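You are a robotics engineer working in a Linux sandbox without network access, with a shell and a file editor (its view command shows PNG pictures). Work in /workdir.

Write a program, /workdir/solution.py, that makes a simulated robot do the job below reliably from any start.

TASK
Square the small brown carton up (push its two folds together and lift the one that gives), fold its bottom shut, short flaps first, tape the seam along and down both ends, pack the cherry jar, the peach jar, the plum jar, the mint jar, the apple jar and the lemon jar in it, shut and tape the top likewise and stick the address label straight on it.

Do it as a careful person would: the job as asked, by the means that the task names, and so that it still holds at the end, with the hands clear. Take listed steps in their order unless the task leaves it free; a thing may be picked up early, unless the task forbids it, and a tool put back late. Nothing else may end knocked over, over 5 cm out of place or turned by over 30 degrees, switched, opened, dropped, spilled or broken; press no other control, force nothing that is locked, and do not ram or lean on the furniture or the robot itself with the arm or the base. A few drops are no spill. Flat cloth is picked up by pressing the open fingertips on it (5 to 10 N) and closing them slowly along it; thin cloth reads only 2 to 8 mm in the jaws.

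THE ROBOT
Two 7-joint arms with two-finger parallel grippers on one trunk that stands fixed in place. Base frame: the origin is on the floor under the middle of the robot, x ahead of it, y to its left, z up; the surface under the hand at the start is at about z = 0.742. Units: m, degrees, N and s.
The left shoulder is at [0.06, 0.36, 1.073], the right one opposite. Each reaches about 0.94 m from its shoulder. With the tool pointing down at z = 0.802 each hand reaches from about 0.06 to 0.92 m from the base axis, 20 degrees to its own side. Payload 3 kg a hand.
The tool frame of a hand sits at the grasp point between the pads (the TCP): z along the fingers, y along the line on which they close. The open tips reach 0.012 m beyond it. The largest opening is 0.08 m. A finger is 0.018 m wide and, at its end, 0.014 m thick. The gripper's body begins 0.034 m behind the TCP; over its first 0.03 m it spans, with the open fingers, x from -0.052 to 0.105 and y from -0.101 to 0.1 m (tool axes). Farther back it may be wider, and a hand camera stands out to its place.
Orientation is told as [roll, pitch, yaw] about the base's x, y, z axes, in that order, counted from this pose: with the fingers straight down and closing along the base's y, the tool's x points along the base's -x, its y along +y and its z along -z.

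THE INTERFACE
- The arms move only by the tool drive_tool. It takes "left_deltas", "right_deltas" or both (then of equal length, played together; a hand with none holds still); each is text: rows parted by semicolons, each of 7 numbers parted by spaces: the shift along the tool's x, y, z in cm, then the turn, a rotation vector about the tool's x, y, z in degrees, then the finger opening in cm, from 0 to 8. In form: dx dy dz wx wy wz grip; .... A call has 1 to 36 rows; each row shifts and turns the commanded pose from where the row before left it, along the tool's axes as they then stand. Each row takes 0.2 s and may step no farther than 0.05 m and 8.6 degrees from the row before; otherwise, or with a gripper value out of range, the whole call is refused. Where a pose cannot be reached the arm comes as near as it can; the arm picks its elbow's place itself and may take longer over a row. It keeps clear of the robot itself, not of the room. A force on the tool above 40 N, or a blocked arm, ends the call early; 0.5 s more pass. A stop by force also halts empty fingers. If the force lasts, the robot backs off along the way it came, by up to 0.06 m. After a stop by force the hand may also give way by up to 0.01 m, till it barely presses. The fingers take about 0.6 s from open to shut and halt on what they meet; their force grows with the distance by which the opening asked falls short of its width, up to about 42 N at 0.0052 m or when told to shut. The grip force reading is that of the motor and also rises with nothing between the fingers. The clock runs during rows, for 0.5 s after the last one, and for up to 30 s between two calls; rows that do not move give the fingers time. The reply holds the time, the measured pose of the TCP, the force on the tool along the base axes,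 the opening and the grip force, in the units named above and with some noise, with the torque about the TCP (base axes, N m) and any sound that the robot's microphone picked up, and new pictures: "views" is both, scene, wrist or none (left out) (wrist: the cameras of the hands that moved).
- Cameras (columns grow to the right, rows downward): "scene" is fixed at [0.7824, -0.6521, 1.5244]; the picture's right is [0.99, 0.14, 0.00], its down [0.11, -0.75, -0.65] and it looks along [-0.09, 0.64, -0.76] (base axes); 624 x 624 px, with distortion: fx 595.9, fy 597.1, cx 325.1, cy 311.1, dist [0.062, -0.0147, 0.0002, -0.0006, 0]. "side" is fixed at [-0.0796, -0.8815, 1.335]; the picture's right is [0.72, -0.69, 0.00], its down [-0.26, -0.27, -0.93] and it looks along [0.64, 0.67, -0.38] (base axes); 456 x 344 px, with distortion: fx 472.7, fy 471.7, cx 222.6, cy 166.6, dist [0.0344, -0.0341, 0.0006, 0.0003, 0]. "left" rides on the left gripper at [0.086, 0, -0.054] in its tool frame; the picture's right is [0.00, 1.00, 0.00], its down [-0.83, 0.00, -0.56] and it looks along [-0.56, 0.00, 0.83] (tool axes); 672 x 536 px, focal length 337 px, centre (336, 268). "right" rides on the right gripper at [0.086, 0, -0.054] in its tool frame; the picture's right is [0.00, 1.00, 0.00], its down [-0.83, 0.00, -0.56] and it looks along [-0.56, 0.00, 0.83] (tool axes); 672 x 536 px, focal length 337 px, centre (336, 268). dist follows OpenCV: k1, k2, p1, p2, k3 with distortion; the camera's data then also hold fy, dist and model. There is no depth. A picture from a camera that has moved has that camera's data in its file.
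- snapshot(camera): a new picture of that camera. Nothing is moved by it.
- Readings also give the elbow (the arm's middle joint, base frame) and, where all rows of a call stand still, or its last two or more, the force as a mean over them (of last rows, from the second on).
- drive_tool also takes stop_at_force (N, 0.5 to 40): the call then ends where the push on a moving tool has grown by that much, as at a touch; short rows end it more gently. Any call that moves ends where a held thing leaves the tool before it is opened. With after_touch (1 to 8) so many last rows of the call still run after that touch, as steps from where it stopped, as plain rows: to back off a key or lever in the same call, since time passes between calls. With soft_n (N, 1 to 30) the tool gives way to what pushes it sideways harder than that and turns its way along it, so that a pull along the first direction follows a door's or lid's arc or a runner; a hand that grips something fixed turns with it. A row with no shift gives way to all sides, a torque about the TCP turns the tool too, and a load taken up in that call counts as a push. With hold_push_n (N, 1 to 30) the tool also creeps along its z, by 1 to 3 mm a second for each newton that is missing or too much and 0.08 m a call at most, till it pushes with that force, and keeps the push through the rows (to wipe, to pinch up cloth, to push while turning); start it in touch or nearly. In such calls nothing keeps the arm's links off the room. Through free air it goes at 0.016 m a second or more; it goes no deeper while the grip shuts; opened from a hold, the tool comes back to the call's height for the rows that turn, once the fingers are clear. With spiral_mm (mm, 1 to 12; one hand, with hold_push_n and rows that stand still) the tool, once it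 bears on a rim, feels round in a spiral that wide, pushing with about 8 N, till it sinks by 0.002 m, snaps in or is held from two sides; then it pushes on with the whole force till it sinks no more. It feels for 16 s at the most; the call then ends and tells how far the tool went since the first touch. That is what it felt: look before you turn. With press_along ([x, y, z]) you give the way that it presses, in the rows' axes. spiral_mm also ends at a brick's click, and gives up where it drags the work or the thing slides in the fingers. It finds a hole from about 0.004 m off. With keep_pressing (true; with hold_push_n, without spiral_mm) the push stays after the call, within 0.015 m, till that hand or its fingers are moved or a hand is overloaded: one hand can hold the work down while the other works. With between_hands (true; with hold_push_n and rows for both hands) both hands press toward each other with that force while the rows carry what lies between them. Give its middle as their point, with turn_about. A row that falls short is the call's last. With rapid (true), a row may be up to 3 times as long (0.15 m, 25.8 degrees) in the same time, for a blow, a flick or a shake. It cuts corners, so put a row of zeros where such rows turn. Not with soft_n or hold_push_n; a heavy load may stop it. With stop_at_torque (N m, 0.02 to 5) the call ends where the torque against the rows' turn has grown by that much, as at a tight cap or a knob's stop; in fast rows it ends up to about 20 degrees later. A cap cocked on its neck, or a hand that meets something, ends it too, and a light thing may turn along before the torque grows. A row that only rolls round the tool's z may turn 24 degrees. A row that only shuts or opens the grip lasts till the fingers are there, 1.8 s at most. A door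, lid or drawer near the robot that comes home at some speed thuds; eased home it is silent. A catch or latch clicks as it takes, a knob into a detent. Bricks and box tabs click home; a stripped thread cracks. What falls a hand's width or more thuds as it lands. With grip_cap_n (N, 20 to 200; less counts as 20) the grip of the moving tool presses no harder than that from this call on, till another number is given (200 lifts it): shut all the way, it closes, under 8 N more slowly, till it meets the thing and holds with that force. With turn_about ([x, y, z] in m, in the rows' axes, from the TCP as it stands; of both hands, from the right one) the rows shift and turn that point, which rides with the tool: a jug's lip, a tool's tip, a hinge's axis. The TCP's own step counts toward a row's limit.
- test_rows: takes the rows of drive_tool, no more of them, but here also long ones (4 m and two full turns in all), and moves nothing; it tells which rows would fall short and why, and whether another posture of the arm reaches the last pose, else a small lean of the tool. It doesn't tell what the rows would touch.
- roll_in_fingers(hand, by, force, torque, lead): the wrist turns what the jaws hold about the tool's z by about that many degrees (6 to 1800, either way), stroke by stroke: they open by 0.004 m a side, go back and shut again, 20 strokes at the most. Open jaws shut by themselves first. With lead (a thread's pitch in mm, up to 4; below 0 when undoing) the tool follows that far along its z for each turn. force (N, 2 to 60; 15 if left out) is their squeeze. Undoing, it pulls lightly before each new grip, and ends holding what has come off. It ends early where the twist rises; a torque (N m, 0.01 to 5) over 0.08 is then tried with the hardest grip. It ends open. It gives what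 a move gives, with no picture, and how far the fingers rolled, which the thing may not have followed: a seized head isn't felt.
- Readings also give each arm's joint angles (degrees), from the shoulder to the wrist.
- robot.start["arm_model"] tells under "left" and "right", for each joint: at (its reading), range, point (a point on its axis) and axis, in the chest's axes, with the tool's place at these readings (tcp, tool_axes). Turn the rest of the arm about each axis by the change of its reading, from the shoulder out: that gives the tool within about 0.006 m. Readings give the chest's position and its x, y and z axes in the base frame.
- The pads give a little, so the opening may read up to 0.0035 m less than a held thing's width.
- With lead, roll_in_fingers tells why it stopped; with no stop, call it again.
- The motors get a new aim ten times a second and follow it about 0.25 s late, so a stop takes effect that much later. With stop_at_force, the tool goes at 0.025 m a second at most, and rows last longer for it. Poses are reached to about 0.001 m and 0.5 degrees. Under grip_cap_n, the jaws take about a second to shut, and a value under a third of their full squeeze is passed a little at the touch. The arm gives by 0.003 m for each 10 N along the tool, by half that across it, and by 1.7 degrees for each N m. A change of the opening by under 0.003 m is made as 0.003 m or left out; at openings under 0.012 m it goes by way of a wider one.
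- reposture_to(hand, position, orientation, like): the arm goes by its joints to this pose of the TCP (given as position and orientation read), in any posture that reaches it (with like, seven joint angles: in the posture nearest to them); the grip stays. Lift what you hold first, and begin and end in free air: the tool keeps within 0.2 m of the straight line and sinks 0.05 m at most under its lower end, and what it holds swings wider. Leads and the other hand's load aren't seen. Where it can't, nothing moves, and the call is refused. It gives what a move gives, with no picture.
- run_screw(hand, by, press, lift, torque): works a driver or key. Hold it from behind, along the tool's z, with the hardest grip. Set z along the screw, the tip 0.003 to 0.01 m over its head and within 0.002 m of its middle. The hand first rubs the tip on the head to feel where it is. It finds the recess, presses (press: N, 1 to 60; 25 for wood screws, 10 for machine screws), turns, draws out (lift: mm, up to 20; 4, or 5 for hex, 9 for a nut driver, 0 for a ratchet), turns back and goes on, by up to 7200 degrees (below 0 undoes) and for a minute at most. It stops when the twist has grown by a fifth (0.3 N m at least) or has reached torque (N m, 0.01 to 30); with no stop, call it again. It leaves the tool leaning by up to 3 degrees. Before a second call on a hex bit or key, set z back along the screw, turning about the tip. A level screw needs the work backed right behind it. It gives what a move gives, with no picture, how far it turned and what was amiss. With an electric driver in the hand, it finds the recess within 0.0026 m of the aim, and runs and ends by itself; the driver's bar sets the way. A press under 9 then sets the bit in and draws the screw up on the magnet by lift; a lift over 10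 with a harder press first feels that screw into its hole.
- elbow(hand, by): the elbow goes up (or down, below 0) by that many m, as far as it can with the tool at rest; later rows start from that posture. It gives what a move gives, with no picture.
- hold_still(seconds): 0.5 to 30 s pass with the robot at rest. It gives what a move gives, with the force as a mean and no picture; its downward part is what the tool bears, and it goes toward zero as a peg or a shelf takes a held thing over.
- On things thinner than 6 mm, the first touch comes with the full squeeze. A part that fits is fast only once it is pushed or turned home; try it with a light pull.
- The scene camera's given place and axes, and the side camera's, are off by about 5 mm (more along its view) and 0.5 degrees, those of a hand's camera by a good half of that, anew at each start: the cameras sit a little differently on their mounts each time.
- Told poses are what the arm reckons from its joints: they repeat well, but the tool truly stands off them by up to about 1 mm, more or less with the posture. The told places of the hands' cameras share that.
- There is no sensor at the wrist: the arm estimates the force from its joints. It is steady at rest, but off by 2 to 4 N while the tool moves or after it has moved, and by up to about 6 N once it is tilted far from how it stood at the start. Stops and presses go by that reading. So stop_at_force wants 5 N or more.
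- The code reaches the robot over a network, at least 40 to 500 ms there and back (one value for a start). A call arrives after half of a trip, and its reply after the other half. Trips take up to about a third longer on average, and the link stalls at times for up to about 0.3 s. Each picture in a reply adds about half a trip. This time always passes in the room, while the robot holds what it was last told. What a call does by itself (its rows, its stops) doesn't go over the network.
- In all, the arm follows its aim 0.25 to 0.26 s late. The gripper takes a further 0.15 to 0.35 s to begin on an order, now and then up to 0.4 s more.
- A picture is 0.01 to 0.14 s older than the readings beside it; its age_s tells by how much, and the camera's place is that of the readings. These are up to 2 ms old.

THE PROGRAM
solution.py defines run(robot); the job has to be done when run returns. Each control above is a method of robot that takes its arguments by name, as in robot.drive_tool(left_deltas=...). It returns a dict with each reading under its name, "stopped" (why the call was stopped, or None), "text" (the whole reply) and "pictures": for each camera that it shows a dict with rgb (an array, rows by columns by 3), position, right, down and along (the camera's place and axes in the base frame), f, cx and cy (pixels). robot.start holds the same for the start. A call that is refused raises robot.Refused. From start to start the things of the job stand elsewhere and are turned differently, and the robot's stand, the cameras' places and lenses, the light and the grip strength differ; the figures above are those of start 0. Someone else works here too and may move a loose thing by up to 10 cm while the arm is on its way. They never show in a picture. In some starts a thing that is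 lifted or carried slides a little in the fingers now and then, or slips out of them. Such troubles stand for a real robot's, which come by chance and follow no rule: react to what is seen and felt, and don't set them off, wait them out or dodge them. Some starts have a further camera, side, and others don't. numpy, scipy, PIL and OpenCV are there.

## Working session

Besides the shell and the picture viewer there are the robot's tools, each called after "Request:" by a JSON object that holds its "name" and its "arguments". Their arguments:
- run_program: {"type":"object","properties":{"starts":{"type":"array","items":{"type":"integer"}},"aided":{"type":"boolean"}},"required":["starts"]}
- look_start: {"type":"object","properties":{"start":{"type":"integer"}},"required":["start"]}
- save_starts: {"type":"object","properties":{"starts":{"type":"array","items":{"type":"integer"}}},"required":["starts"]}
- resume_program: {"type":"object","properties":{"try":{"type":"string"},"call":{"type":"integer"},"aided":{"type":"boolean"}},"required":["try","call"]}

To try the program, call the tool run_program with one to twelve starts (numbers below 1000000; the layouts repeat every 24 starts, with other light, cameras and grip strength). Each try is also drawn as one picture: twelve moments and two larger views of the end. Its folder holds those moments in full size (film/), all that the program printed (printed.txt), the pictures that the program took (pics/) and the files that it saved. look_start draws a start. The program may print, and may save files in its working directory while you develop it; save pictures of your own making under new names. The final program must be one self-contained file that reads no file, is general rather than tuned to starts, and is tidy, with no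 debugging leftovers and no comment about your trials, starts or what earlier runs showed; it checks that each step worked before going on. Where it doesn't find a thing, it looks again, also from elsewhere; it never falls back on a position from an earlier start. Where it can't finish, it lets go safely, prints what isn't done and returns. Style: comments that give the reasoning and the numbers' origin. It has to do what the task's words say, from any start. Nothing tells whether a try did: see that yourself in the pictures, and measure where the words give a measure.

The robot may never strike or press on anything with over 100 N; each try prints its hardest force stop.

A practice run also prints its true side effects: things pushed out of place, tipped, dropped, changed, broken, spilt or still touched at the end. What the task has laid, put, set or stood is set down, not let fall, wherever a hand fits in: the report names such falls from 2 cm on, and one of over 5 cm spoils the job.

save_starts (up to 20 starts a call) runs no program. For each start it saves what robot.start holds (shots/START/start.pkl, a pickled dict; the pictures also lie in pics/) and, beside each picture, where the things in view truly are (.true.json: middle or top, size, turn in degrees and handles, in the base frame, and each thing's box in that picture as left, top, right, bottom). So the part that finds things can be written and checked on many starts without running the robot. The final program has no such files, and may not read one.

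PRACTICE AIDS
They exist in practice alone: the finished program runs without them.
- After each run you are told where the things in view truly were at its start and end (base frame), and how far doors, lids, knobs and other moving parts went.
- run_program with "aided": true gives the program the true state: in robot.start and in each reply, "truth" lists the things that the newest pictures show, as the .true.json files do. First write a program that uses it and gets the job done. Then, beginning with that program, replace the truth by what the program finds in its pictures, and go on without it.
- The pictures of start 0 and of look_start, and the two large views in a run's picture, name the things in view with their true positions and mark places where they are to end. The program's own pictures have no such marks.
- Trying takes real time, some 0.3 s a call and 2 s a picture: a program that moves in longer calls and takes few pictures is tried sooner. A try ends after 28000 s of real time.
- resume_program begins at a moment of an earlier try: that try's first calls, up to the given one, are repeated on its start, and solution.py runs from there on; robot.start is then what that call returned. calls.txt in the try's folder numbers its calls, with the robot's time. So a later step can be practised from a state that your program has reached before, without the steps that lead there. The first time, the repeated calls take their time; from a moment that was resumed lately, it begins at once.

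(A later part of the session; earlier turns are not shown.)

```bash
cd /workdir; cat src/a_base.py src/b_see.py
```

```text
"""Squares up a flat carton, tapes it, packs six jars in it, shuts it and labels it.

Units are metres and degrees, finger openings in moves are in cm. All is found with the two hand
cameras; contact is felt as lag, the distance by which a compliant arm stays behind its aim.
"""
import warnings
from itertools import product

import cv2
import numpy as np
from scipy.optimize import least_squares, linear_sum_assignment
from scipy.spatial.transform import Rotation

warnings.filterwarnings("ignore")  # gimbal lock of level hands, means over hidden pixels

X, Y, Z = np.eye(3)
HANDS = ("left", "right")
SIDE = {"left": 1, "right": -1}
TABLE = 0.742  # height of the work surface, from the robot's description
TIP = 0.012    # the fingertips reach this far beyond the TCP

# Sizes of the things, as they measure in the pictures.
HALF_L, HALF_W = 0.107, 0.0765  # from the carton's middle to the middle of its walls
WALL_H, FLAP, CARD = 0.09, 0.076, 0.003
JAR_R, JAR_H = 0.023, 0.056
LID_RING = 0.0146               # radius of the coloured ring on a lid
LABEL_L, LABEL_W = 0.114, 0.076
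LABEL_Z = TABLE + 0.075         # the label lies on top of its feeder


class Trouble(Exception):
    """A step did not work."""


def vec(*values):
    return np.array(values, float)


def sin(angle):
    return np.sin(np.radians(angle))


def cos(angle):
    return np.cos(np.radians(angle))


def norm(v):
    return np.linalg.norm(v, axis=-1)


def turn(axis, angle):
    return Rotation.from_rotvec(np.asarray(axis, float) / norm(axis) * np.radians(angle)).as_matrix()


DOWN = np.diag([-1.0, 1.0, -1.0])  # the tool's axes at orientation [0, 0, 0]


def down(yaw=0.0, roll=0.0, pitch=0.0):
    """Fingers down and turned by yaw, then leant about the base's x (roll) and y (pitch)."""
    return turn(Y, pitch) @ turn(X, roll) @ turn(Z, yaw) @ DOWN


def box_corners(xs, ys, zs):
    return np.array([(x, y, z) for x in xs for y in ys for z in zs], float)


class Frame:
    """A level frame: a runs along the heading, n to its left, h up."""

    def __init__(self, x, y, heading, z):
        self.origin, self.heading = vec(x, y, z), heading
        self.axes = turn(Z, heading)
        self.along, self.left = self.axes[:, 0], self.axes[:, 1]

    def at(self, a, n, h=0.0):
        return self.origin + self.axes @ vec(a, n, h)

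    def world(self, points):
        return self.origin + points @ self.axes.T

    def local(self, points):
        return (points - self.origin) @ self.axes

    def down(self, yaw=0.0, roll=0.0, pitch=0.0):
        return self.axes @ down(yaw, roll, pitch)

    @property
    def pose(self):
        return vec(*self.origin[:2], self.heading)


# ---------------------------------------------------------------- seeing

class View:
    """A hand camera's picture. Pixels that show the robot's hands are NaN."""

    def __init__(self, hand, picture, hiding, mount):
        self.hand, self.focal = hand, picture["f"]
        self.centre = vec(picture["cx"], picture["cy"])
        self.told_place = np.array(picture["position"], float)
        self.told_axes = np.column_stack([picture["right"], picture["down"], picture["along"]])
        self.remount(mount)
        self.rgb = picture["rgb"].astype(np.float32)
        hidden = np.zeros(self.rgb.shape[:2], np.uint8)
        for corners in hiding:
            corners = corners[(corners - self.place) @ self.axes[:, 2] > 0.02]
            if len(corners) > 2:
                cv2.fillConvexPoly(hidden, cv2.convexHull(self.pixels(corners).astype(np.int32)), 1)
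        self.rgb[hidden > 0] = np.nan

    def remount(self, mount):
        """mount: how the camera truly sits against its told place, a shift and a turn in its own axes."""
        self.place = self.told_place + self.told_axes @ mount[:3]
        self.axes = self.told_axes @ Rotation.from_rotvec(mount[3:], degrees=True).as_matrix()

    def pixels(self, points):
        rays = (points - self.place) @ self.axes
        return self.centre + self.focal * rays[..., :2] / np.maximum(rays[..., 2:], 1e-3)

    def cast(self, pixel, z):
        ray = self.axes @ np.append((pixel - self.centre) / self.focal, 1.0)
        return self.place + ray * (z - self.place[2]) / ray[2]

    def colours(self, points):
        """The colours seen at a two-dimensional array of points."""
        uv = np.clip(self.pixels(points), -9, 9999).astype(np.float32)
        return cv2.remap(self.rgb, uv, None, cv2.INTER_LINEAR, borderValue=(np.nan,) * 3)


def level_grid(middle, reach, z, step):
    xs, ys = (np.arange(c - r, c + r, step) for c, r in zip(middle, np.broadcast_to(reach, 2)))
    return np.stack([*np.meshgrid(xs, ys, indexing="ij"), np.full((len(xs), len(ys)), z)], -1)


def circle(radius, count):
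    angles = np.arange(count) * 360 / count
    return radius * np.column_stack([cos(angles), sin(angles), 0 * angles])


# Each of these rises where the named thing begins, whatever the exposure and the colour cast.

def cardness(rgb):
    """Card is brighter and yellower than wood, and yellower than glare."""
    return (2 * rgb[..., 1] - 0.7 * rgb[..., 0] - rgb[..., 2]) / 60


def redness(rgb):
    return 4 * (rgb[..., 0] + rgb[..., 2] - 2 * rgb[..., 1]) / (rgb.sum(-1) + 60)


def greyness(rgb):
    """Grey paper against reddish wood."""
    return (2 * rgb[..., 1] - 1.4 * rgb[..., 0]) / 60


def whiteness(rgb):
    return rgb.min(-1) / 100


def edge(start, end, count=20):
    """Points along a straight edge with their outward direction, for an outline run anticlockwise."""
    start, end = np.array(start, float), np.array(end, float)
    shares = (np.arange(count) + 1) / (count + 1)
    outward = np.cross(end - start, Z)
    return np.array([(start + (end - start) * s, outward / norm(outward)) for s in shares])


def search_outline(views, outline, feature, z, middle, reach, headings, step=0.003):
    """The pose (x, y, heading) near the middle at which the outline best follows the pictures' edges."""
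    half = int(norm(outline[:, 0, :2]).max() / step) + 2
    grid = level_grid(middle, np.add(reach, half * step), z, step)
    slopes = np.zeros((2, *grid.shape[:2]), np.float32)
    for view in views:
        level = cv2.GaussianBlur(feature(view.colours(grid)), (0, 0), 1.2)
        slope = np.nan_to_num(np.gradient(level))
        # Saturated, so that a long faint edge counts for more than a short glaring one.
        slopes += slope / (np.hypot(*slope) + 0.05)
    best = (-np.inf, None)
    for heading in headings:
        points, outward = (outline @ turn(Z, heading).T).transpose(1, 0, 2)
        cells = tuple(np.round(points[:, :2] / step).astype(int).T + half)
        score = 0
        for axis in range(2):
            kernel = np.zeros((2 * half + 1,) * 2, np.float32)
            np.add.at(kernel, cells, -outward[:, axis])
            score = score + cv2.filter2D(slopes[axis], -1, kernel)[half:-half, half:-half]
        i, j = np.unravel_index(score.argmax(), score.shape)
        if score[i, j] > best[0]:
            best = (score[i, j], vec(*grid[i + half, j + half, :2], heading))
    return best[1]


def fit_outline(views, shape, feature, z, guess, spread):
    """Moves an outline onto the nearest edges in the pictures.

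    guess holds x, y, heading and then the arguments of shape; spread is how far each may be off.
    Returns the fitted values and the share of the visible outline that lies on an edge.
    """
    def placed(values):
        frame, outline = Frame(*values[:3], z), shape(*values[3:])
        return frame.world(outline[:, 0]), outline[:, 1] @ frame.axes.T

    guess, spread = np.array(guess, float), np.array(spread, float)
    values, share = guess, 0.0
    for reach in (0.012, 0.006, 0.004):
        points, outward = placed(values)
        offsets = np.arange(-reach - 0.002, reach + 0.00201, 0.0005)
        sideways = np.cross(Z, outward)
        found, visible = [], 0
        for view in views:
            lines = points[:, None] + outward[:, None] * offsets[:, None]
            level = sum(feature(view.colours(lines + sideways[:, None] * s)) for s in (-0.002, 0, 0.002)) / 3
            level = cv2.blur(np.nan_to_num(level, nan=1e4), (3, 1))
            fall = level[:, :-6] - level[:, 6:]  # over 3 mm, which spans a blurred edge
            seen = level.max(1) < 100
            peak = (fall * (1 - 0.4 * (offsets[3:-3] / reach) ** 2)).argmax(1)
            usable = seen & (fall.max(1) > 0.08)
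            pixel = view.pixels(points + outward * offsets[3:-3][peak, None])
            tangent = view.pixels(points + sideways * 0.001) - view.pixels(points)
            across = tangent[:, ::-1] * (1, -1) / norm(tangent)[:, None]
            # Scaled so that the misses come out in metres at the thing.
            across *= ((points - view.place) @ view.axes[:, 2] / view.focal)[:, None]
            found.append((view, usable, pixel, across))
            visible += seen.sum()

        def misses(trial):
            moved = placed(trial)[0]
            return np.concatenate([((v.pixels(moved) - p) * a).sum(1)[u] for v, u, p, a in found])

        def cost(trial):
            return np.append(misses(trial) / (reach / 6), (trial - guess) / spread)

        values = least_squares(cost, values, loss="cauchy", x_scale=spread, max_nfev=15).x
        # An outline that is mostly hidden cannot reach a good share.
        share = (abs(misses(values)) < 0.002).sum() / max(visible, 0.45 * len(points))
    return values, share


def ring_depth(view, middles, radius=LID_RING):
    """How much darker than the white on both sides the ring is, in blue, at 24 places round each middle."""
    blue = [view.colours(middles[:, None] + circle(radius + d, 24))[..., 2] for d in (-0.003, 0, 0.0026)]
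    return (blue[0] + blue[2]) / 2 - blue[1], np.minimum(blue[0], blue[2]) - blue[1]


def find_lids(view, middle, reach, z=TABLE + JAR_H):
    """Upright jars in one picture: a list of (pixel of the lid's middle, its ring's tint)."""
    step = 0.0015
    grid = level_grid(middle, reach, z, step)
    blue = view.colours(grid)[..., 2]

    def shifted(offset):
        shift = np.float32([[1, 0, -offset[1] / step], [0, 1, -offset[0] / step]])
        return cv2.warpAffine(blue, shift, blue.shape[::-1], borderValue=np.nan)

    # A lid is a white disc with a dark ring, brighter than what lies round it.
    score = 0
    for way in circle(1.0, 16):
        inner, ring, outer, beyond = (shifted(way * r) for r in (0.011, LID_RING, 0.0172, 0.025))
        score = score + np.tanh(((inner + outer) / 2 - ring) / 8) + 0.6 * np.tanh((inner - beyond) / 25)
    score = np.nan_to_num(score / 16)
    lids = []
    while score.max() > 0.8 and len(lids) < 12:
        i, j = np.unravel_index(score.argmax(), score.shape)
        score[max(i - 20, 0):i + 21, max(j - 20, 0):j + 21] = 0
        near = level_grid(grid[i, j, :2], 0.0024, z, 0.0002).reshape(-1, 3)
        depth, clear = ring_depth(view, near)
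        k = np.nan_to_num(np.sqrt(np.maximum(depth, 0)).mean(1)).argmax()
        white, ring = (view.colours(near[k] + circle(r, 24)[None])[0] for r in (0.0105, LID_RING))
        white = np.percentile(white, 70, 0)
        ringed = (clear[k] > -2).mean() > 0.55 and (depth[k] > 2).mean() > 0.8
        if ringed and white.min() > max(70, 0.68 * white.max()) and depth[k].mean() > 5:
            lids.append((view.pixels(near[k]), 1 - np.median(ring, 0) / white))
    return lids


# Direction of the light that each lid's ring takes away (red, green, blue), in the task's order.
JAR_TINTS = {"cherry": (0.36, 0.67, 0.65), "peach": (0.14, 0.40, 0.91), "plum": (0.53, 0.63, 0.57),
             "mint": (0.60, 0.33, 0.72), "apple": (0.42, 0.59, 0.69), "lemon": (0.09, 0.17, 0.98)}


def gather_lids(views, middle, reach):
    """Groups the lids of several pictures by place: one list of (view, pixel, tint) for each jar."""
    groups = []
    for view in views:
        for pixel, tint in find_lids(view, middle, reach):
            place = view.cast(pixel, TABLE + JAR_H)
            same = [group for group in groups if norm(lid_place(group) - place) < 0.02]
            if same:
                same[0].append((view, pixel, tint))
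            else:
                groups.append([(view, pixel, tint)])
    return groups


def lid_place(group):
    places = np.array([view.cast(pixel, TABLE + JAR_H) for view, pixel, _ in group])
    ranges = norm(places - [view.place for view, _, _ in group])
    return np.average(places, 0, ranges ** -4)  # near, steep views are much the better ones


def name_jars(groups, names, places=None):
    """Gives each name the group whose ring has the best fitting tint, and which is near its old place."""
    if not groups or not names:
        return {}
    tints = np.array([sum(tint for _, _, tint in group) for group in groups])
    cost = norm((tints / norm(tints)[:, None])[None] - np.array([JAR_TINTS[name] for name in names])[:, None])
    cost += [0.5 / len(group) for group in groups]  # a lid that one picture alone shows may be none
    if places:
        cost += [[norm(lid_place(group) - places[name]) > 0.13 for group in groups] for name in names]
    return {names[row]: groups[column] for row, column in zip(*linear_sum_assignment(cost))}


def fit_mounts(groups):
    """How each hand camera truly sits: a lid must come out at the same place from every side."""
    spread = np.repeat([0.002, 0.25], 3)  # the told mounts are off by about 3 mm and 0.3 degrees in all

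    def cost(values):
        mounts = dict(zip(HANDS, values.reshape(2, 6) * spread))
        misses = []
        for group in groups:
            for view, _, _ in group:
                view.remount(mounts[view.hand])
            place = lid_place(group)
            misses += [(view.pixels(place) - pixel) / 0.5 for view, pixel, _ in group]
        return np.concatenate([values, *misses])

    values = least_squares(cost, np.zeros(12), loss="soft_l1", f_scale=2.0).x
    return dict(zip(HANDS, values.reshape(2, 6) * spread))


# The flat carton's frame has its origin midway between the folds, with the bottom flaps toward -a.
FOLD = 0.18                            # from there to each fold
FLAT_DEPTH = WALL_H / 2 + FLAP + 0.0005  # and to the long flaps' edges


def lying_outline(angle=2.0):
    """The lying carton, opened by this angle: its lower layer shows at the left, its upper one at the right."""
    a, n = FLAT_DEPTH, FOLD - CARD
    low, high = 0.002, 0.0055 + 2 * HALF_W * sin(angle)
    right = -n + 2 * HALF_W * (1 - cos(angle))
    left = right + 2 * HALF_L - 0.012
    return np.vstack([edge((a, n, low + 0.003), (-a, n, low + 0.003), 30),
                      edge((-a, right, high - 0.002), (a, right, high - 0.002), 30),
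                      edge((-a, left, high), (-a, right, high)), edge((a, right, high), (a, left, high)),
                      edge((-a, n, low), (-a, 0.1, low), 10), edge((a, 0.1, low), (a, n, low), 10)])


def top_outline(left=90.0, right=90.0, skew=0.0):
    """The long flaps of a standing carton, about their creases. 90 is shut, 0 upright, -90 spread out."""
    edges = []
    for side, angle in ((1, left), (-1, right)):
        crease = vec(side * HALF_W * sin(skew), side * HALF_W * cos(skew), 0)
        rim = crease + FLAP * vec(0, -side * sin(angle), cos(angle))
        inner, outer = (rim, crease + side * Y * CARD / 2) if angle > 0 else (crease, rim)
        end = side * X * (HALF_L - CARD / 2)
        corners = [inner + end, outer + end, outer - end, inner - end]
        edges += [edge(corners[i], corners[i + 1], count=count) for i, count in enumerate((12, 24, 12))]
    return np.vstack(edges)


# The tape gun lies on its side. Its frame has a along the handle and its origin at the handle's mid height.
GUN_Z = TABLE + 0.029
GUN_HUB, GUN_ROLLER, ROLLER_R = vec(0.129, 0.028, 0.026), vec(0.235, -0.032, 0), 0.0115


def gun_outline(half_width=0.012):
    """The red parts. The handle is tall, so it looks wider from the side."""
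    ways, w = circle(1.0, 30), half_width
    return np.vstack([edge((-0.055, -w, 0), (0.045, -w, 0), count=16), edge((0.045, w, 0), (-0.055, w, 0), count=16),
                      edge((-0.058, w, 0.006), (-0.058, -w, 0.006), count=10),
                      np.stack([GUN_HUB + 0.036 * ways, ways], 1)])


def label_outline():
    corners = [(a * LABEL_L / 2, n * LABEL_W / 2, 0) for a, n in ((1, -1), (1, 1), (-1, 1), (-1, -1))]
    return np.vstack([edge(corners[i - 1], corners[i], count=15) for i in range(4)])


# The leaflet leans back on a stand. Its frame has its origin at the middle of its foot.
LEAFLET_HALF, LEAFLET_SLOPE = 0.21, 0.63


def leaflet_outline():
    w, top = LEAFLET_HALF, vec(LEAFLET_SLOPE, 0, 1) * 0.025
    return np.vstack([edge((0, w, 0), (0, -w, 0), 60), edge((0, -w, 0), top - w * Y, 12), edge(top + w * Y, (0, w, 0), 12)])


def table_edges(views, middle):
    """x of the table's front edge and y of its right and left ends, found outward from the y middle."""
    step = 0.002
    grid = level_grid((0.65, middle), (0.2, 0.75), TABLE, step)
    rgb = np.array([view.colours(grid) for view in views])
    wood = np.nanmax((rgb[..., 0] - rgb[..., 2]) / (rgb[..., 0] + rgb[..., 2] + 20), 0)  # one view is free of glare
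    # The wall and the next table are not brown; things on the table hide only part of a line across it.
    brown = np.nanpercentile(wood[len(wood) // 3:], 60, 0)
    plain = np.flatnonzero(cv2.blur(np.nan_to_num(brown), (1, 9))[:, 0] < 0.6 * np.nanmedian(brown))
    ys = grid[0, :, 1]
    right = max(ys[plain][ys[plain] < middle - 0.3], default=ys[0])
    left = min(ys[plain][ys[plain] > middle + 0.3], default=ys[-1])
    # The floor is wooden too, but darker.
    light = np.log(rgb.sum(-1) + 30)[:, :, (ys > right) & (ys < left)]
    rise = np.nan_to_num(np.nanmedian(light[:, 4:] - light[:, :-4], (0, 2)))
    return grid[rise.argmax() + 2, 0, 0], right, left


def locate(views, shape, feature, z, near, reach, swing, extra=(), extra_spread=()):
    """A thing within reach and swing of the pose near: its Frame, its shape's values, the fit's share."""
    headings = near[2] + np.arange(-swing, swing + 0.1, 3)
    rough = search_outline(views, shape(*extra), feature, z, near[:2], reach, headings)
    values, share = fit_outline(views, shape, feature, z, [*rough, *extra], [0.01, 0.01, 4, *extra_spread])
    return Frame(*values[:3], z), values[3:], share
```

```bash
cd /workdir; cat src/c_arms.py
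```

```text
# ---------------------------------------------------------------- moving

SHOULDER = {"left": vec(0.06, 0.36, 1.073), "right": vec(0.06, -0.36, 1.073)}


class Pose:
    """Where a hand is to be: the TCP's place, the tool's axes and the finger opening."""

    def __init__(self, place, axes, grip):
        self.place, self.axes, self.grip = np.array(place, float), axes, grip

    def __add__(self, shift):
        return Pose(self.place + shift, self.axes, self.grip)

    def __sub__(self, shift):
        return self + -shift

    def opened(self, grip):
        return Pose(self.place, self.axes, grip)

    def raised_to(self, z):
        return self + Z * max(z - self.place[2], 0)

    def turned(self, rotation, pivot):
        return Pose(pivot + rotation @ (self.place - pivot), rotation @ self.axes, self.grip)

    def world(self, points):
        return self.place + points @ self.axes.T


def point_at(place, point, axes, grip):
    """The pose that brings a point which rides with the tool to a place."""
    return Pose(place - axes @ point, axes, grip)


def touching(place, normal, axes, grip):
    """The pose in which the fingertips' nearest corners just touch a plane at a place."""
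    half = grip / 200
    corners = box_corners((-0.009, 0.009), (-half - 0.014, -half, half, half + 0.014), (TIP,)) @ axes.T
    heights = corners @ normal
    nearest = np.average(corners, 0, np.exp((heights.min() - heights) / 0.002))
    return Pose(place - nearest - normal * (heights.min() - nearest @ normal), axes, grip)


def hand_parts(grip):
    """The hand as convex parts in tool axes, from the robot's description and its pictures."""
    xs, half = (-0.009, 0.009), grip / 200
    finger = np.vstack([box_corners(xs, (half, half + 0.014), (TIP, 0)),
                        box_corners(xs, (half, half + 0.013, half + 0.026), (-0.02, -0.034))])
    boxes = [((-0.031, 0.031), (-0.05, 0.05), (-0.1, -0.034)), ((-0.022, 0.022), (-0.101, 0.101), (-0.1, -0.034)),
             ((-0.052, -0.028), (-0.016, 0.016), (-0.077, -0.04)),   # a lump opposite the camera
             ((0.079, 0.105), (-0.013, 0.013), (-0.075, -0.049)),    # the camera
             ((0.03, 0.08), (-0.01, 0.01), (-0.085, -0.07)),         # its bracket
             ((-0.045, 0.045), (-0.045, 0.045), (-0.25, -0.1))]      # the wrist
    return [finger, finger * (1, -1, 1)] + [
        box_corners(*(np.linspace(low, high, int((high - low) / 0.02) + 2) for low, high in box)) for box in boxes]


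def spare_reach(hand, pose):
    """By the arm's model the wrist lies 0.21 m behind the TCP and 0.088 m aside, up to 0.719 m from the shoulder."""
    way = (pose.world(-0.21 * Z) - SHOULDER[hand]) @ pose.axes
    return 0.719 - np.hypot(way[2], norm(way[:2]) - 0.088)


def bearing(hand, place):
    away = place - SHOULDER[hand]
    return np.degrees(np.arctan2(away[1], away[0]))


def yaw_of(hand, pose):
    """The yaw of a hand that points about down, within the turn that its last joint allows (-209 to 119)."""
    yaw, middle = np.degrees(np.arctan2(-pose.axes[0, 1], pose.axes[1, 1])), bearing(hand, pose.place) - 45 * SIDE[hand]
    return middle + (yaw - middle + 180) % 360 - 180


class Arms:
    """Drives the hands through poses. Rows chain from the aim, not from the reading, so a push is kept up."""

    def __init__(self, robot):
        self.robot, self.reply = robot, robot.start
        self.aim = {hand: self.reading(hand) for hand in HANDS}
        self.mounts = {hand: np.zeros(6) for hand in HANDS}
        self.sounds = ""

    def reading(self, hand):
        axes = Rotation.from_euler("xyz", self.reply[hand + "_orientation"], degrees=True).as_matrix() @ DOWN
        return Pose(self.reply[hand + "_position"], axes, min(100 * self.opening(hand), 8))

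    def opening(self, hand):
        return max(self.reply[hand + "_opening"], 0)

    def lag(self, hand, point=np.zeros(3)):
        """How far a point of the tool stays from its aim: about 0.5 mm for each newton."""
        return self.reading(hand).world(point) - self.aim[hand].world(point)

    def note(self, reply, hands, expected_stop=False):
        self.reply = reply
        self.sounds += " ".join(line for line in reply["text"].split("\n") if "heard" in line)
        failed = reply["stopped"] or next((line for line in reply["text"].split("\n") if "short by" in line), None)
        for hand in hands if failed else ():
            self.aim[hand] = self.reading(hand).opened(self.aim[hand].grip)
        if failed and not (expected_stop and reply["stopped"]):
            raise Trouble(failed)

    def go(self, hand, *poses, **options):
        self.together({hand: poses}, **options)

    def both(self, poses_of, **options):
        self.together({hand: poses_of(hand) for hand in HANDS}, **options)

    def together(self, ways, step=0.04, swing=8.0, wait=0, **options):
        """Straight from pose to pose, at most step and swing a row, then wait rows at rest."""
        stops = {hand: [self.aim[hand]] for hand in ways}
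        for goals in zip(*ways.values()):
            legs = [(hand, stops[hand][-1], goal) for hand, goal in zip(ways, goals)]
            turns = [Rotation.from_matrix(start.axes.T @ goal.axes) for _, start, goal in legs]
            count = max(1, *(norm(goal.place - start.place) / step for _, start, goal in legs),
                        *(np.degrees(rotation.magnitude()) / swing for rotation in turns))
            for share in np.linspace(0, 1, int(np.ceil(count - 1e-6)) + 1)[1:]:
                for (hand, start, goal), rotation in zip(legs, turns):
                    axes = start.axes @ Rotation.from_rotvec(rotation.as_rotvec() * share).as_matrix()
                    stops[hand].append(Pose(start.place + (goal.place - start.place) * share, axes, goal.grip))
        stops = {hand: poses + poses[-1:] * wait for hand, poses in stops.items()}
        for first in range(0, len(next(iter(stops.values()))) - 1, 36):
            rows = {}
            for hand, poses in stops.items():
                part = poses[first:first + 37]
                rows[hand + "_deltas"] = "; ".join(map(self.row, part, part[1:]))
                self.aim[hand] = part[-1]
            self.note(self.robot.drive_tool(**rows, **options), ways, "stop_at_force" in options)
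            if self.reply["stopped"]:
                break

    @staticmethod
    def row(start, goal):
        rotation = Rotation.from_matrix(start.axes.T @ goal.axes).as_rotvec(degrees=True)
        return " ".join(f"{value:.4f}" for value in (*100 * (goal.place - start.place) @ start.axes, *rotation, goal.grip))

    def shift(self, hand, by, **options):
        self.go(hand, self.aim[hand] + by, **options)

    def set_grip(self, hand, grip, **options):
        self.go(hand, self.aim[hand].opened(grip), wait=2, **options)

    def repose(self, hand, pose, like=None):
        """Through free air by the joints, into the posture nearest to like; else elbow up."""
        if like is None:
            heading = -SIDE[hand] * bearing(hand, pose.place)
            like = (heading, 15, 0, 115, 0, 52, heading + SIDE[hand] * yaw_of(hand, pose))
        orientation = Rotation.from_matrix(pose.axes @ DOWN).as_euler("xyz", degrees=True)
        self.note(self.robot.reposture_to(hand=hand, position=pose.place.tolist(), orientation=orientation.tolist(),
                                          like=[float(angle) for angle in like]), [hand])
        self.aim[hand] = self.reading(hand).opened(self.aim[hand].grip)

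    def view(self, hand, picture, held=()):
        """A picture with both hands, the other forearm and what is held (corners in tool axes) blanked out."""
        margin = box_corners(*[(-0.004, 0.004)] * 3)
        hiding = [self.reading(hand).world(part) for part in held]
        for each in HANDS:
            pose = self.reading(each)
            hiding += [pose.world((part[:, None] + margin).reshape(-1, 3)) for part in hand_parts(pose.grip)]
            if each != hand:
                joints = (pose.world(-0.21 * Z), self.reply[each + "_elbow"])
                hiding.append(np.vstack([joint + box_corners(*[(-0.07, 0.07)] * 3) for joint in joints]))
        return View(hand, picture, hiding, self.mounts[hand])

    def look(self, *hands, held=()):
        return [self.view(hand, self.robot.snapshot(camera=hand)["pictures"][hand], held) for hand in hands]
```

```bash
cd /workdir; cat src/d_room.py src/e_poses.py
```

```text
# ---------------------------------------------------------------- what stands where

def outside(frame, along, across, points):
    """The level distance of points from a rectangle in a frame."""
    local = frame.local(points)[..., :2]
    low, high = np.transpose([along, across])
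    return norm(np.maximum(0, np.maximum(low - local, local - high)))


def upright_grip(place, yaw, lean, grip):
    """Leaning about the line on which the fingers close keeps the pads upright on a jar."""
    return Pose(place, turn(Z, yaw) @ down(pitch=-lean), grip)


class Room:
    """The things on the table as last seen, and the room that they leave for the hands."""

    def __init__(self):
        self.jars = {}  # the middles of the lids, for the jars that stand on the table
        self.gun = self.label = self.leaflet = None
        self.front = self.right = self.wall = None

    def clearance(self, points, but=()):
        """The least distance from points to the wall, the leaflet, the gun, the feeder and the jars."""
        def gap(level, top):
            return np.hypot(level, np.maximum(points[:, 2] - top, 0)).min()

        a, n, h = self.leaflet.local(points).T
        ahead = np.maximum(LEAFLET_SLOPE * h - a, 0) / np.hypot(1, LEAFLET_SLOPE)
        return min(self.wall - points[:, 1].max(), np.hypot(ahead, np.maximum(abs(n) - LEAFLET_HALF, 0)).min(),
                   gap(outside(self.gun, (-0.06, 0.06), (-0.012, 0.012), points), GUN_Z + 0.018),
                   gap(outside(self.gun, (0.06, 0.25), (-0.05, 0.08), points), GUN_Z + 0.028),
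                   gap(outside(self.label, (-LABEL_L / 2, 0.086), (-0.06, 0.06), points), LABEL_Z),
                   *(gap(np.maximum(norm((points - lid)[:, :2]) - JAR_R, 0), lid[2])
                     for name, lid in self.jars.items() if name not in but))

    def room_for(self, pose, but=()):
        return self.clearance(pose.world(np.vstack(hand_parts(pose.grip))), but)

    def jar_grip(self, hand, name, lid, heights, leans):
        """The handiest way to stand round a jar, as (yaw, lean, height), or None."""
        best, best_score = None, -np.inf
        for height, lean, twist in product(heights, leans, np.arange(-105, 196, 7.5)):  # as the last joint allows
            # Beyond 12 mm more room is of no use; then the least twist and lean and the deepest grip win.
            cost = 2e-5 * abs(twist) + 1e-4 * abs(lean) + 0.2 * height
            if 0.012 - cost < best_score:
                continue
            yaw = bearing(hand, lid) - SIDE[hand] * twist
            pose = upright_grip(lid + height * Z, yaw, lean, JAR_OPEN)
            # Close to the robot a hand that leans would line up with its forearm, where the wrist is singular.
            cramped = norm((pose.world(-0.21 * Z) - SHOULDER[hand])[:2]) < 0.45 + 0.004 * abs(lean)
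            spare = min(spare_reach(hand, pose), spare_reach(hand, pose.raised_to(TRANSIT)))
            if spare > 0.007 and not cramped:
                free = min(self.room_for(pose, [name]), spare / 2, 0.012)
                if free > 0.003 and free - cost > best_score:
                    best, best_score = (yaw, lean, height), free - cost
        return best

    def notice_jars(self, views, middle, reach, ignore=lambda place: False):
        """Takes the jars' places from new pictures, also of those that were moved. Returns the names seen."""
        seen, strays = {}, []
        for group in gather_lids(views, middle, reach):
            place = lid_place(group)
            known = [name for name, lid in self.jars.items() if norm(lid - place) < 0.015]
            if known:
                seen[known[0]] = place
            elif not ignore(place):
                strays.append(group)
        missing = [name for name in self.jars if name not in seen]
        for name, group in name_jars(strays, missing, self.jars).items():
            if norm(lid_place(group) - self.jars[name]) < 0.13:  # things are moved by 0.1 m at most
                seen[name] = lid_place(group)
        self.jars.update(seen)
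        return list(seen)


TRANSIT = TABLE + 0.19  # the TCP's height on its way: above the upright carton's open flaps
JAR_OPEN = 6.4     # 9 mm to spare on each side of a jar
PARK_GRIP = -0.008  # the TCP over the lid when a jar is set aside,
PACK_GRIP = 0.004   # and when it is packed: the hand's body must stay above the carton's rim


# ---------------------------------------------------------------- the hands on the carton
# A standing carton's frame has a along the seam, away from the robot, and h = 0 at the long flaps' creases.

BOTTOM_UP = TABLE + FLAP + WALL_H + 0.0005  # it stands on its open top flaps
UPRIGHT = TABLE + WALL_H + 0.0025           # it stands on its shut bottom
PINCH = 0.058                               # a flap is pinched this far from its crease


def squeeze_poses(flat, angle, push, heights):
    """Both hands at the folds of the lying carton when it is open by angle, each aimed push into it.

    The left fingers, shut, block the left fold with the edge of their tips. The right hand hooks the
    right fold with one finger and lifts it round the lower end of the right wall.
    """
    # The rising left wall passes under the lump on the left hand, which then backs off and serves as its stop.
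    back = max(0, 0.04 - 0.055 * cos(angle) / sin(angle))
    # The hook stays a little below the fold, so that it cannot slip over it.
    lift = 0.15 * (sin(angle) - sin(2)) - np.interp(angle, [20, 60, 90], [0, 0.004, 0.006])
    inward = 0.15 * (1 - cos(angle)) - np.interp(angle, [10, 90], [0, 0.003])
    return {"left": point_at(flat.at(0, FOLD + back - push, heights["left"]), vec(-0.009, 0, TIP), flat.down(-90, -4), 0),
            "right": point_at(flat.at(0, inward + push - FOLD, heights["right"] + lift), vec(0, -0.04, TIP),
                              flat.down(0, 15), 8)}


def shear_pose(box, hand, angle, offset, lean, grip):
    """A hand on the long flap of a standing carton whose corners stand at angle, offset along that flap.

    The flap is bent outward by lean, or the two hands would not get past each other.
    """
    side = SIDE[hand]
    crease = box.at(side * HALF_W * cos(angle) + offset, side * HALF_W * sin(angle))
    return Pose(crease + PINCH * Z, box.down(), grip).turned(turn(box.along, -side * lean), crease)


def flap_way(outward, angle):
    """Along a flap from its crease, and out of its outer face. At 0 it is upright, at 90 shut."""
    return Z * cos(angle) - outward * sin(angle), outward * cos(angle) + Z * sin(angle)


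def on_flap(crease, outward, angle, distance, axes, grip, face=1):
    along, normal = flap_way(outward, angle)
    return touching(crease + along * distance + face * normal * CARD / 2, face * normal, axes, grip)


def splay_pose(box, hand, angle):
    """Shut fingers on the inner face of a long flap."""
    side = SIDE[hand]
    axes = box.down(-90 * side, -side * np.interp(angle, [-40, 10], [0, 15]))
    return on_flap(box.at(0, side * HALF_W), side * box.left, angle, 0.06, axes, 0, face=-1)


def crease_pose(box, skew, hand, angle):
    """Shut fingers on the outer face of a short flap: the left hand on the far one, the right on the near one."""
    side = SIDE[hand]
    if hand == "left":
        axes = box.down(-180, -np.interp(angle, [0, 80], [18, 12]))
    else:
        axes = box.down(0, np.interp(angle, [0, 80], [10, 8]), np.interp(angle, [0, 70], [-10, -20]))
    # As the hands come together each keeps to its own side. The short flaps' creases lie a card lower.
    crease = box.at(side * HALF_L, side * np.interp(angle, [50, 95], [0, 0.022]), -0.0035)
    distance = np.interp(angle, [-20, 20, 100], [0.063, 0.055, 0.047])
    return on_flap(crease, side * turn(Z, -skew) @ box.along, angle, distance, axes, 0)


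def fold_pose(box, hand, angle):
    """Open fingers on the outer face of a long flap. A flap that is spread far rides on their sides."""
    side, left = SIDE[hand], hand == "left"
    lean = np.interp(angle, [-88, -65, 0, 80], [20, 30, 30, 40 if left else 42])  # less at first: the camera is low
    outward, steep = side * box.left, max(angle, -lean)
    crease = box.at(-0.025 if left else 0.035, side * HALF_W)
    crease = crease + FLAP * (flap_way(outward, angle)[0] - flap_way(outward, steep)[0])
    axes = box.down(-90 * side, -side * lean)
    return on_flap(crease, outward, steep, np.interp(angle, [-30, 20], [0.062, 0.042 if left else 0.05]), axes, 8)


def rim_pose(box, n, lean):
    """The right hand's open fingers on the carton's top, by its right wall."""
    return touching(box.at(0, n, CARD / 2), Z, box.down(90, lean), 8)


def clamp_pose(hand, middle, heading, roll, push):
    """A level hand whose open fingertips press flat on a long wall, where their pads grip."""
    side, axes = SIDE[hand], turn(Z, heading) @ turn(Y, roll)
    place = middle + axes @ Y * side * (HALF_W + CARD / 2 + TIP - push)
    return Pose(place, axes @ np.column_stack([-Z, side * X, -side * Y]), 4)


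GUN_GRIP = 0.05  # along the handle, near the gun's balance point
ROLLER = vec(GUN_ROLLER[0] - GUN_GRIP, -GUN_ROLLER[1], 0)  # in the axes of the hand that holds the gun


def gun_pose(box, a, h, pitch, n=0.0):
    """The left hand with the gun's roller at a place. At pitch 90 the gun points down, at more back to the robot."""
    nose = box.along * cos(pitch) - Z * sin(pitch)
    return point_at(box.at(a, n, h), ROLLER, np.column_stack([nose, np.cross(-box.left, nose), -box.left]), 0)


def label_pose(tip, heading, grip):
    """The right hand, 37 degrees from level and closing up and down, with its fingertips at a place."""
    return point_at(tip, TIP * Z, turn(Z, heading) @ down(90, 0, 37 - 90), grip)
```

```bash
cd /workdir; sed -n 1,340p src/f_job.py
```

```text
# ---------------------------------------------------------------- the job

# Survey stations: x, distance to each side, z, yaw (camera outward), roll (outward), pitch.
STATIONS = ((0.70, 0.225, 1.05, 0, 0, 0), (0.68, 0.225, 1.05, 0, 0, 22), (0.70, 0.27, 1.04, 90, 15, 0))
# Where the jars go, in the task's order: a, n, the hand's yaw and lean, and the side to which the jar is
# then pushed. The hand cannot reach the corners, and the middle ones go first, while there is room for it.
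SLOTS = ((0, -0.027, -50, 0, 0), (0, 0.027, -50, 0, 0), (0.05, 0.015, 0, 5, 1),
         (0.05, -0.015, 0, 5, 0), (-0.05, -0.015, 180, 5, -1), (-0.05, 0.015, 180, 5, 0))


class Job:
    def __init__(self, robot):
        self.arms, self.room = Arms(robot), Room()
        self.flat, self.angle = None, 2.0  # the lying carton and how far it is open
        self.work = None                   # where it is to stand
        self.box, self.skew = None, 0.0    # the standing carton and how far it is out of square
        self.spread = (-85, -85)           # the angles at which its long flaps rest

    def withdraw(self, *hands):
        """Up, and back to the hand's own side."""
        for hand in hands:
            self.arms.go(hand, self.arms.aim[hand].raised_to(0.98))
            y = min(self.work.origin[1] + 0.3 * SIDE[hand], self.room.wall - 0.22)
            self.arms.repose(hand, Pose((0.52, y, 1.07), DOWN, 8))

    def flank(self):
        """Both hands over the standing carton's sides, cameras outward. The one nearer its middle goes first."""
        box = self.box
        for hand in sorted(HANDS, key=lambda hand: abs(box.local(self.arms.aim[hand].place)[1])):
            self.arms.repose(hand, Pose(box.at(0, 0.14 * SIDE[hand], 0.16), box.down(-90 * SIDE[hand]), 8))

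    # ------------------------------------------------------------ finding things

    def survey(self):
        arms = self.arms
        views = [arms.view(hand, arms.reply["pictures"][hand]) for hand in HANDS]
        # The carton lies where both hands reach; the stations are laid round it.
        middle = locate(views, lying_outline, cardness, TABLE, (0.69, 0.03, 0), (0.12, 0.15), 24)[0].origin[1]
        for shift in (vec(0, 0, 0), vec(-0.06, 0.03, 0.03), vec(0.02, -0.04, -0.03)):
            for x, across, z, yaw, roll, pitch in STATIONS:
                arms.both(lambda hand: [Pose(shift + (x, middle - 0.02 + SIDE[hand] * across, z),
                                             down(-SIDE[hand] * yaw, SIDE[hand] * roll, pitch), 8)], wait=1)
                views += arms.look(*HANDS)
            missing = self.read_room(views, middle)
            if not missing:
                return self.choose_work_place()
            views = views[-2 * len(STATIONS):]
        raise Trouble("not found: " + ", ".join(missing))

    def read_room(self, views, middle):
        """Finds everything in the survey's pictures and returns what is missing."""
        room = self.room
        lids = name_jars(gather_lids(views, (0.76, middle), (0.25, 0.55)), list(JAR_TINTS))
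        self.arms.mounts = fit_mounts([group for group in lids.values() if len(group) > 1])
        for view in views:
            view.remount(self.arms.mounts[view.hand])
        room.jars = {name: lid_place(group) for name, group in lids.items()}
        shares = {}
        self.flat, _, shares["carton"] = locate(views, lying_outline, cardness, TABLE, (0.69, middle, 0), 0.13, 24)
        room.gun, _, shares["tape gun"] = locate(views, gun_outline, redness, GUN_Z, (0.7, middle + 0.35, 0), 0.16, 36,
                                                 [0.012], [0.003])
        room.label, _, shares["label"] = locate(views, label_outline, whiteness, LABEL_Z, (0.78, middle - 0.36, 0), 0.19, 42)
        room.leaflet, _, shares["leaflet"] = locate(views, leaflet_outline, greyness, TABLE, (0.87, middle, 0), (0.06, 0.1), 6)
        room.front, right, room.wall = table_edges(views, middle)
        room.right = min(right, room.label.origin[1] - 0.06)  # the feeder stands on the table
        return [name for name, share in shares.items() if share < 0.35] + [
            name + " jar" for name in JAR_TINTS if len(lids.get(name, ())) < 2]

    def choose_work_place(self):
        """At the table's edge and turned by 20 degrees, both arms get round the carton, the gun too.

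        Of those places it takes the one nearest the middle that leaves the hands clear of gun and feeder.
        """
        def merit(box):
            poses = [fold_pose(box, hand, -88) + 0.025 * SIDE[hand] * box.left for hand in HANDS]
            poses += [clamp_pose(hand, box.at(-0.068, 0, 0.05), box.heading, 0, -0.025) for hand in HANDS]
            poses += [fold_pose(box, "right", 90), rim_pose(box, -0.068, 38),
                      clamp_pose("right", box.origin + (0.07, 0, 0.084), 10, 90, -0.01)]
            free = min(self.room.room_for(pose, self.room.jars) for pose in poses)
            return min(free, 0.015) - 0.02 * abs(box.origin[1] - 0.02)

        self.work = max((Frame(self.room.front + 0.068, y, 20, UPRIGHT) for y in np.arange(-0.01, 0.131, 0.01)), key=merit)

    def find_lying(self, views, angle, spread):
        flat, (angle,), share = locate(views, lying_outline, cardness, TABLE, self.flat.pose, 0.12, 18, [angle], [spread])
        if share > 0.4:
            self.flat, self.angle = flat, angle
        return share > 0.4

    def look_at_lying(self, angle, spread):
        """Both cameras look in from above the folds."""
        arms = self.arms
        for shift in (0, -0.05, 0.04):
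            flat = self.flat
            arms.together({hand: [arms.aim[hand].raised_to(0.93)] for hand in HANDS})
            arms.together({"left": [Pose(flat.at(shift, 0.15, 0.24), flat.down(-90), 8)],
                           "right": [Pose(flat.at(shift, -0.17, 0.24), flat.down(0, 15), 8)]}, wait=1)
            views = arms.look(*HANDS)
            self.room.notice_jars(views, flat.origin[:2], (0.22, 0.42))
            if self.find_lying(views, angle, spread):
                return
        raise Trouble("the lying carton is not to be seen")

    def find_box(self, views, flaps):
        """Fits the standing carton, its long flaps at about these angles. Returns their angles, or None."""
        box, (*angles, skew), share = locate(views, top_outline, cardness, self.box.origin[2], self.box.pose, 0.12, 15,
                                             [*flaps, self.skew], [8, 8, 3])
        if share < 0.4:
            return None
        self.box, self.skew = box, skew
        return angles

    def look_at_box(self, flaps, hands=HANDS):
        """The hands' cameras look in from both sides."""
        for a, h in ((0, 0.15), (-0.04, 0.2), (0.04, 0.18)):
            box = self.box
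            self.arms.together({hand: [Pose(box.at(a, 0.13 * SIDE[hand], h), box.down(-90 * SIDE[hand]), 8)]
                                for hand in hands}, wait=1)
            angles = self.find_box(self.arms.look(*hands), flaps)
            if angles:
                return angles
        raise Trouble("the standing carton is not to be seen")

    # ------------------------------------------------------------ jars

    def hand_for(self, name):
        return "left" if self.room.jars[name][1] > self.work.origin[1] else "right"

    def keep_out(self):
        """Where the carton or the hands will come down to a jar's height."""
        zones = [(self.work, (-0.165, 0.165), (-0.09, 0.09)), (self.work, (-0.115, 0.125), (-0.16, 0.16)),
                 (self.work, (-0.09, -0.045), (-0.195, 0.195)),  # the cameras, when the carton is turned over
                 (self.room.gun, (GUN_GRIP - 0.02, GUN_GRIP + 0.02), (-0.055, 0.055))]
        if self.box is None:
            zones += [(self.flat, (-FLAT_DEPTH, FLAT_DEPTH), (-FOLD, FOLD)), (self.flat, (-0.101, 0.101), (0, FOLD + 0.08)),
                      (self.flat, (-0.025, 0.025), (-FOLD - 0.1, FOLD + 0.165))]
        return zones

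    def in_the_way(self, lid, margin=0.006):
        return any(outside(*zone, lid) < JAR_R + margin for zone in self.keep_out())

    def packable(self, hand, name, lid):
        return all(self.room.jar_grip(hand, name, lid, [PACK_GRIP], [lean]) for lean in (0, 5))

    def clear_the_table(self):
        """Sets aside the jars that are in the way, and those that an upright hand cannot take. Near ones go first."""
        for _ in range(2 * len(JAR_TINTS)):
            jars = self.room.jars
            due = [name for name, lid in jars.items()
                   if self.in_the_way(lid) or not self.packable(self.hand_for(name), name, lid)]
            if not due:
                return
            name = min(due, key=lambda name: jars[name][0])
            hand = self.hand_for(name)
            if self.arms.aim[other(hand)].place[2] < 1.0:
                self.withdraw(other(hand))
            self.set_aside(hand, name)
        raise Trouble("the jars cannot be cleared away")

    def free_spot(self, hand, name, lean, height):
        """The nearest free place to the table's front on the hand's side, with the yaw to set a jar down there."""
        room, side = self.room, SIDE[hand]
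        spots = [vec(x, y, TABLE + JAR_H) for x in np.arange(room.front + 0.045, 0.82, 0.01)
                 for y in np.arange(room.right + 0.04, room.wall - 0.1, 0.01) if side * (y - self.work.origin[1]) > 0]
        spots.sort(key=lambda spot: spot[0] + 0.4 * side * spot[1])
        for space in (0.022, 0.012):
            for spot in spots:
                foot = spot + circle(JAR_R, 12) - JAR_H * Z
                if self.in_the_way(spot, 0.012) or room.clearance(foot, [name]) < space:
                    continue
                grip = room.jar_grip(hand, name, spot, [height], [lean])
                if grip and self.packable(hand, name, spot):
                    return spot, grip[0]
        raise Trouble(f"no room for the {name} jar")

    def swing_to(self, hand, place, yaw, lean, **options):
        """Moves an upright hand, turning it the way round that its last joint allows."""
        start = self.arms.aim[hand]
        goal = upright_grip(place, yaw, lean, start.grip)
        twist = yaw_of(hand, goal) - yaw_of(hand, start)
        halfway = Pose((start.place + goal.place) / 2, turn(Z, -twist / 2) @ goal.axes, start.grip)
        self.arms.go(hand, *([halfway] if abs(twist) > 90 else []), goal, **options)

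    def take_jar(self, hand, name, heights, leans):
        """Looks at the jar from close above, grips it and lifts it. Returns the grip's lean and height."""
        arms, room = self.arms, self.room
        arms.go(hand, arms.aim[hand].raised_to(TRANSIT).opened(JAR_OPEN))
        hover = 0.05
        for _ in range(7):
            lid = room.jars[name]
            grip = room.jar_grip(hand, name, lid, heights, leans)
            if not grip:
                raise Trouble(f"no way to grip the {name} jar")
            yaw, lean, height = grip
            self.swing_to(hand, vec(*lid[:2], TRANSIT), yaw, lean)
            arms.go(hand, upright_grip(lid + hover * Z, yaw, lean, JAR_OPEN), step=0.03, wait=1)
            seen = room.notice_jars(arms.look(hand), lid[:2], 0.14, self.in_carton)
            moved = norm(room.jars[name] - lid) > 0.008
            if name in seen and hover < 0.1 and not moved:
                pose = upright_grip(room.jars[name] + height * Z, yaw, lean, JAR_OPEN)
                arms.go(hand, pose.raised_to(lid[2] + 0.025), pose, step=0.012, wait=1)
                arms.set_grip(hand, 0, grip_cap_n=200)
                if self.holds_jar(hand):
                    arms.go(hand, arms.aim[hand] + 0.02 * Z, step=0.01)
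                    if self.holds_jar(hand):
                        return lean, height
                arms.go(hand, pose, pose + 0.05 * Z, step=0.012)
            hover = 0.05 if name in seen else min(hover + 0.08, 0.25)  # from higher up it sees more
            arms.go(hand, arms.aim[hand].raised_to(TRANSIT))
        raise Trouble(f"the {name} jar cannot be picked up")

    def holds_jar(self, hand):
        return abs(self.arms.opening(hand) - 2 * JAR_R) < 0.006

    def in_carton(self, place):
        return self.box is not None and outside(self.box, (-HALF_L, HALF_L), (-HALF_W, HALF_W), place) == 0

    def set_aside(self, hand, name):
        arms = self.arms
        lean, height = self.take_jar(hand, name, (PARK_GRIP, PACK_GRIP), sorted(range(-32, 33, 4), key=abs))
        spot, yaw = self.free_spot(hand, name, lean, height)
        carry = LABEL_Z + 0.015 + JAR_H + height  # the jar's foot passes over the feeder
        arms.go(hand, arms.aim[hand].raised_to(carry), step=0.03)
        self.swing_to(hand, vec(*spot[:2], carry), yaw, lean, step=0.03)
        pose = upright_grip(spot + height * Z, yaw, lean, 0)
        arms.go(hand, pose + 0.02 * Z, step=0.02)
        arms.go(hand, pose, step=0.005, wait=1)
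        arms.set_grip(hand, JAR_OPEN)
        arms.go(hand, arms.aim[hand].raised_to(TRANSIT), step=0.025)
        self.room.jars[name] = spot

    # ------------------------------------------------------------ squaring up

    def square_up(self):
        """Pushes the folds together and lifts the right one, whose hinge lies higher, till the walls stand upright."""
        # The fingers' edges are set at the two hinges; a carton that stays flat is tried a little higher or lower.
        for left, right in ((0.0027, 0.0085), (0.0017, 0.0095), (0.002, 0.0075), (0.0035, 0.0085)):
            for _ in range(3):
                self.clear_the_table()
                self.look_at_lying(self.angle, 0.1 if self.angle < 5 else 6)
                if not any(map(self.in_the_way, self.room.jars.values())):
                    break
            if self.open_by_folds({"left": left, "right": right}):
                self.look_at_lying(30, 6)
                if self.angle > 18:
                    return
        raise Trouble("the carton stays flat")

    def open_by_folds(self, heights):
        arms, flat = self.arms, self.flat

        def follow(angles, push, **options):
            poses = [squeeze_poses(flat, angle, push(angle), heights) for angle in angles]
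            arms.both(lambda hand: [pose[hand] for pose in poses], wait=1, **options)

        # Beside the folds the fingers touch the table, which tells their true height.
        beside = squeeze_poses(flat, 2, -0.015, {"left": -0.0025, "right": -0.0025})
        arms.both(lambda hand: [beside[hand].raised_to(0.9), beside[hand] + 0.02 * Z], step=0.03)
        arms.both(lambda hand: [beside[hand]], step=0.005, wait=2)
        heights = {hand: heights[hand] + np.clip(arms.lag(hand)[2] - 0.0025, -0.002, 0.002) for hand in HANDS}
        follow([2], lambda angle: -0.015)
        follow([2], lambda angle: 0.012, step=0.005)  # about 22 N

        def push(angle):
            return np.interp(angle, [8, 20, 40], [0.012, 0.006, 0.002])

        follow(range(4, 35, 2), push, step=0.01)
        # If the walls have risen, the folds are now 0.345 m apart; a carton that lifts like a plank keeps its 0.36.
        span = norm(arms.reading("left").world(vec(-0.009, 0, TIP)) - arms.reading("right").world(vec(0, -0.04, TIP)))
        opened = span < 0.351
        if opened:
            follow(range(36, 93, 2), push, step=0.01)
            follow(range(92, 19, -3), lambda angle: push(angle) - 0.008, step=0.02)
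        else:
            follow(range(32, 1, -3), push, step=0.01)
        arms.both(lambda hand: [arms.aim[hand] + 0.025 * SIDE[hand] * flat.left + 0.003 * Z], step=0.006)
        arms.both(lambda hand: [arms.aim[hand].raised_to(0.93)], step=0.03)
        return opened

    def stand_bottom_up(self):
        """Stands the carton on its top flaps and opens it past square, since its creases spring back by 48 degrees."""
        arms, flat = self.arms, self.flat
        self.withdraw("right")
        # The upper wall's bottom flap is pinched in line with the carton's balance point.
        offset = -HALF_W * cos(self.angle)
        crease = flat.at(-WALL_H / 2, FOLD - HALF_L + offset, 0.0055 + 2 * HALF_W * sin(self.angle))

        def carrying(place, heading, dip, grip=0):
            return Pose(place, turn(Z, heading) @ down(-90, 0, dip - 90), grip)

        # The hand dips by 25 degrees to keep its body off the table.
        pinch = carrying(crease + PINCH * (Z * sin(20) - flat.along * cos(20)), flat.heading, 25, 8)
        ready = pinch - 0.045 * flat.along
        arms.repose("left", carrying(ready.place + vec(0, 0, 0.16), flat.heading, 50), STAND_POSTURE)
        arms.go("left", ready + 0.03 * Z, ready)
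        arms.go("left", pinch, step=0.015, wait=1)
        self.pinch_flap("left")

        def hanging(dip, free):
            """The height at which the carton, hanging from the flap, is that far off the table."""
            return TABLE + (PINCH + WALL_H + FLAP) * sin(dip) + 0.08 * cos(dip) + free

        box = Frame(*self.work.pose, BOTTOM_UP)
        angle = self.angle + 16  # off its side, its weight no longer holds it half shut
        stand = shear_pose(box, "left", angle, offset, 0, 0)
        arms.go("left", *[carrying(vec(*pinch.place[:2], hanging(dip, 0.02)), flat.heading, dip) for dip in range(25, 91, 13)],
                step=0.025, swing=6)
        arms.go("left", arms.aim["left"].raised_to(hanging(90, 0.09)), stand + 0.09 * Z, stand + 0.02 * Z, step=0.025, swing=6)
        arms.go("left", stand - 0.001 * Z, step=0.005, wait=2)
        self.box = box

        arms.go("left", shear_pose(box, "left", angle, offset, 22, 0), swing=5)
        pinch = shear_pose(box, "right", angle, offset, 12, 6)
        arms.repose("right", pinch + 0.08 * Z - 0.03 * box.left)
        arms.go("right", pinch + 0.05 * Z, pinch, step=0.02, wait=1)
        self.pinch_flap("right")

        def shear(angles, **options):
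            arms.both(lambda hand: [shear_pose(box, hand, each, offset, 22, 0) for each in angles], **options)

        shear(np.linspace(angle, 125, 20))
        for each in range(128, 147, 3):
            shear([each], wait=2)
        shear(np.linspace(140, 92, 11), wait=1)
        arms.both(lambda hand: [shear_pose(box, hand, 92, offset, 18, 0)], wait=1)
        for hand in ("right", "left"):
            arms.set_grip(hand, 4)
        arms.both(lambda hand: [arms.aim[hand] + 0.07 * Z + 0.04 * SIDE[hand] * box.left], step=0.025)

    def pinch_flap(self, hand):
        self.arms.set_grip(hand, 0, grip_cap_n=25)
        if not 0.0015 < self.arms.opening(hand) < 0.008:
            raise Trouble("the fingers missed the flap")

    # ------------------------------------------------------------ folding

    def splay(self):
        """Bends the long flaps out of the way. From 150 degrees they spring back to level."""
```

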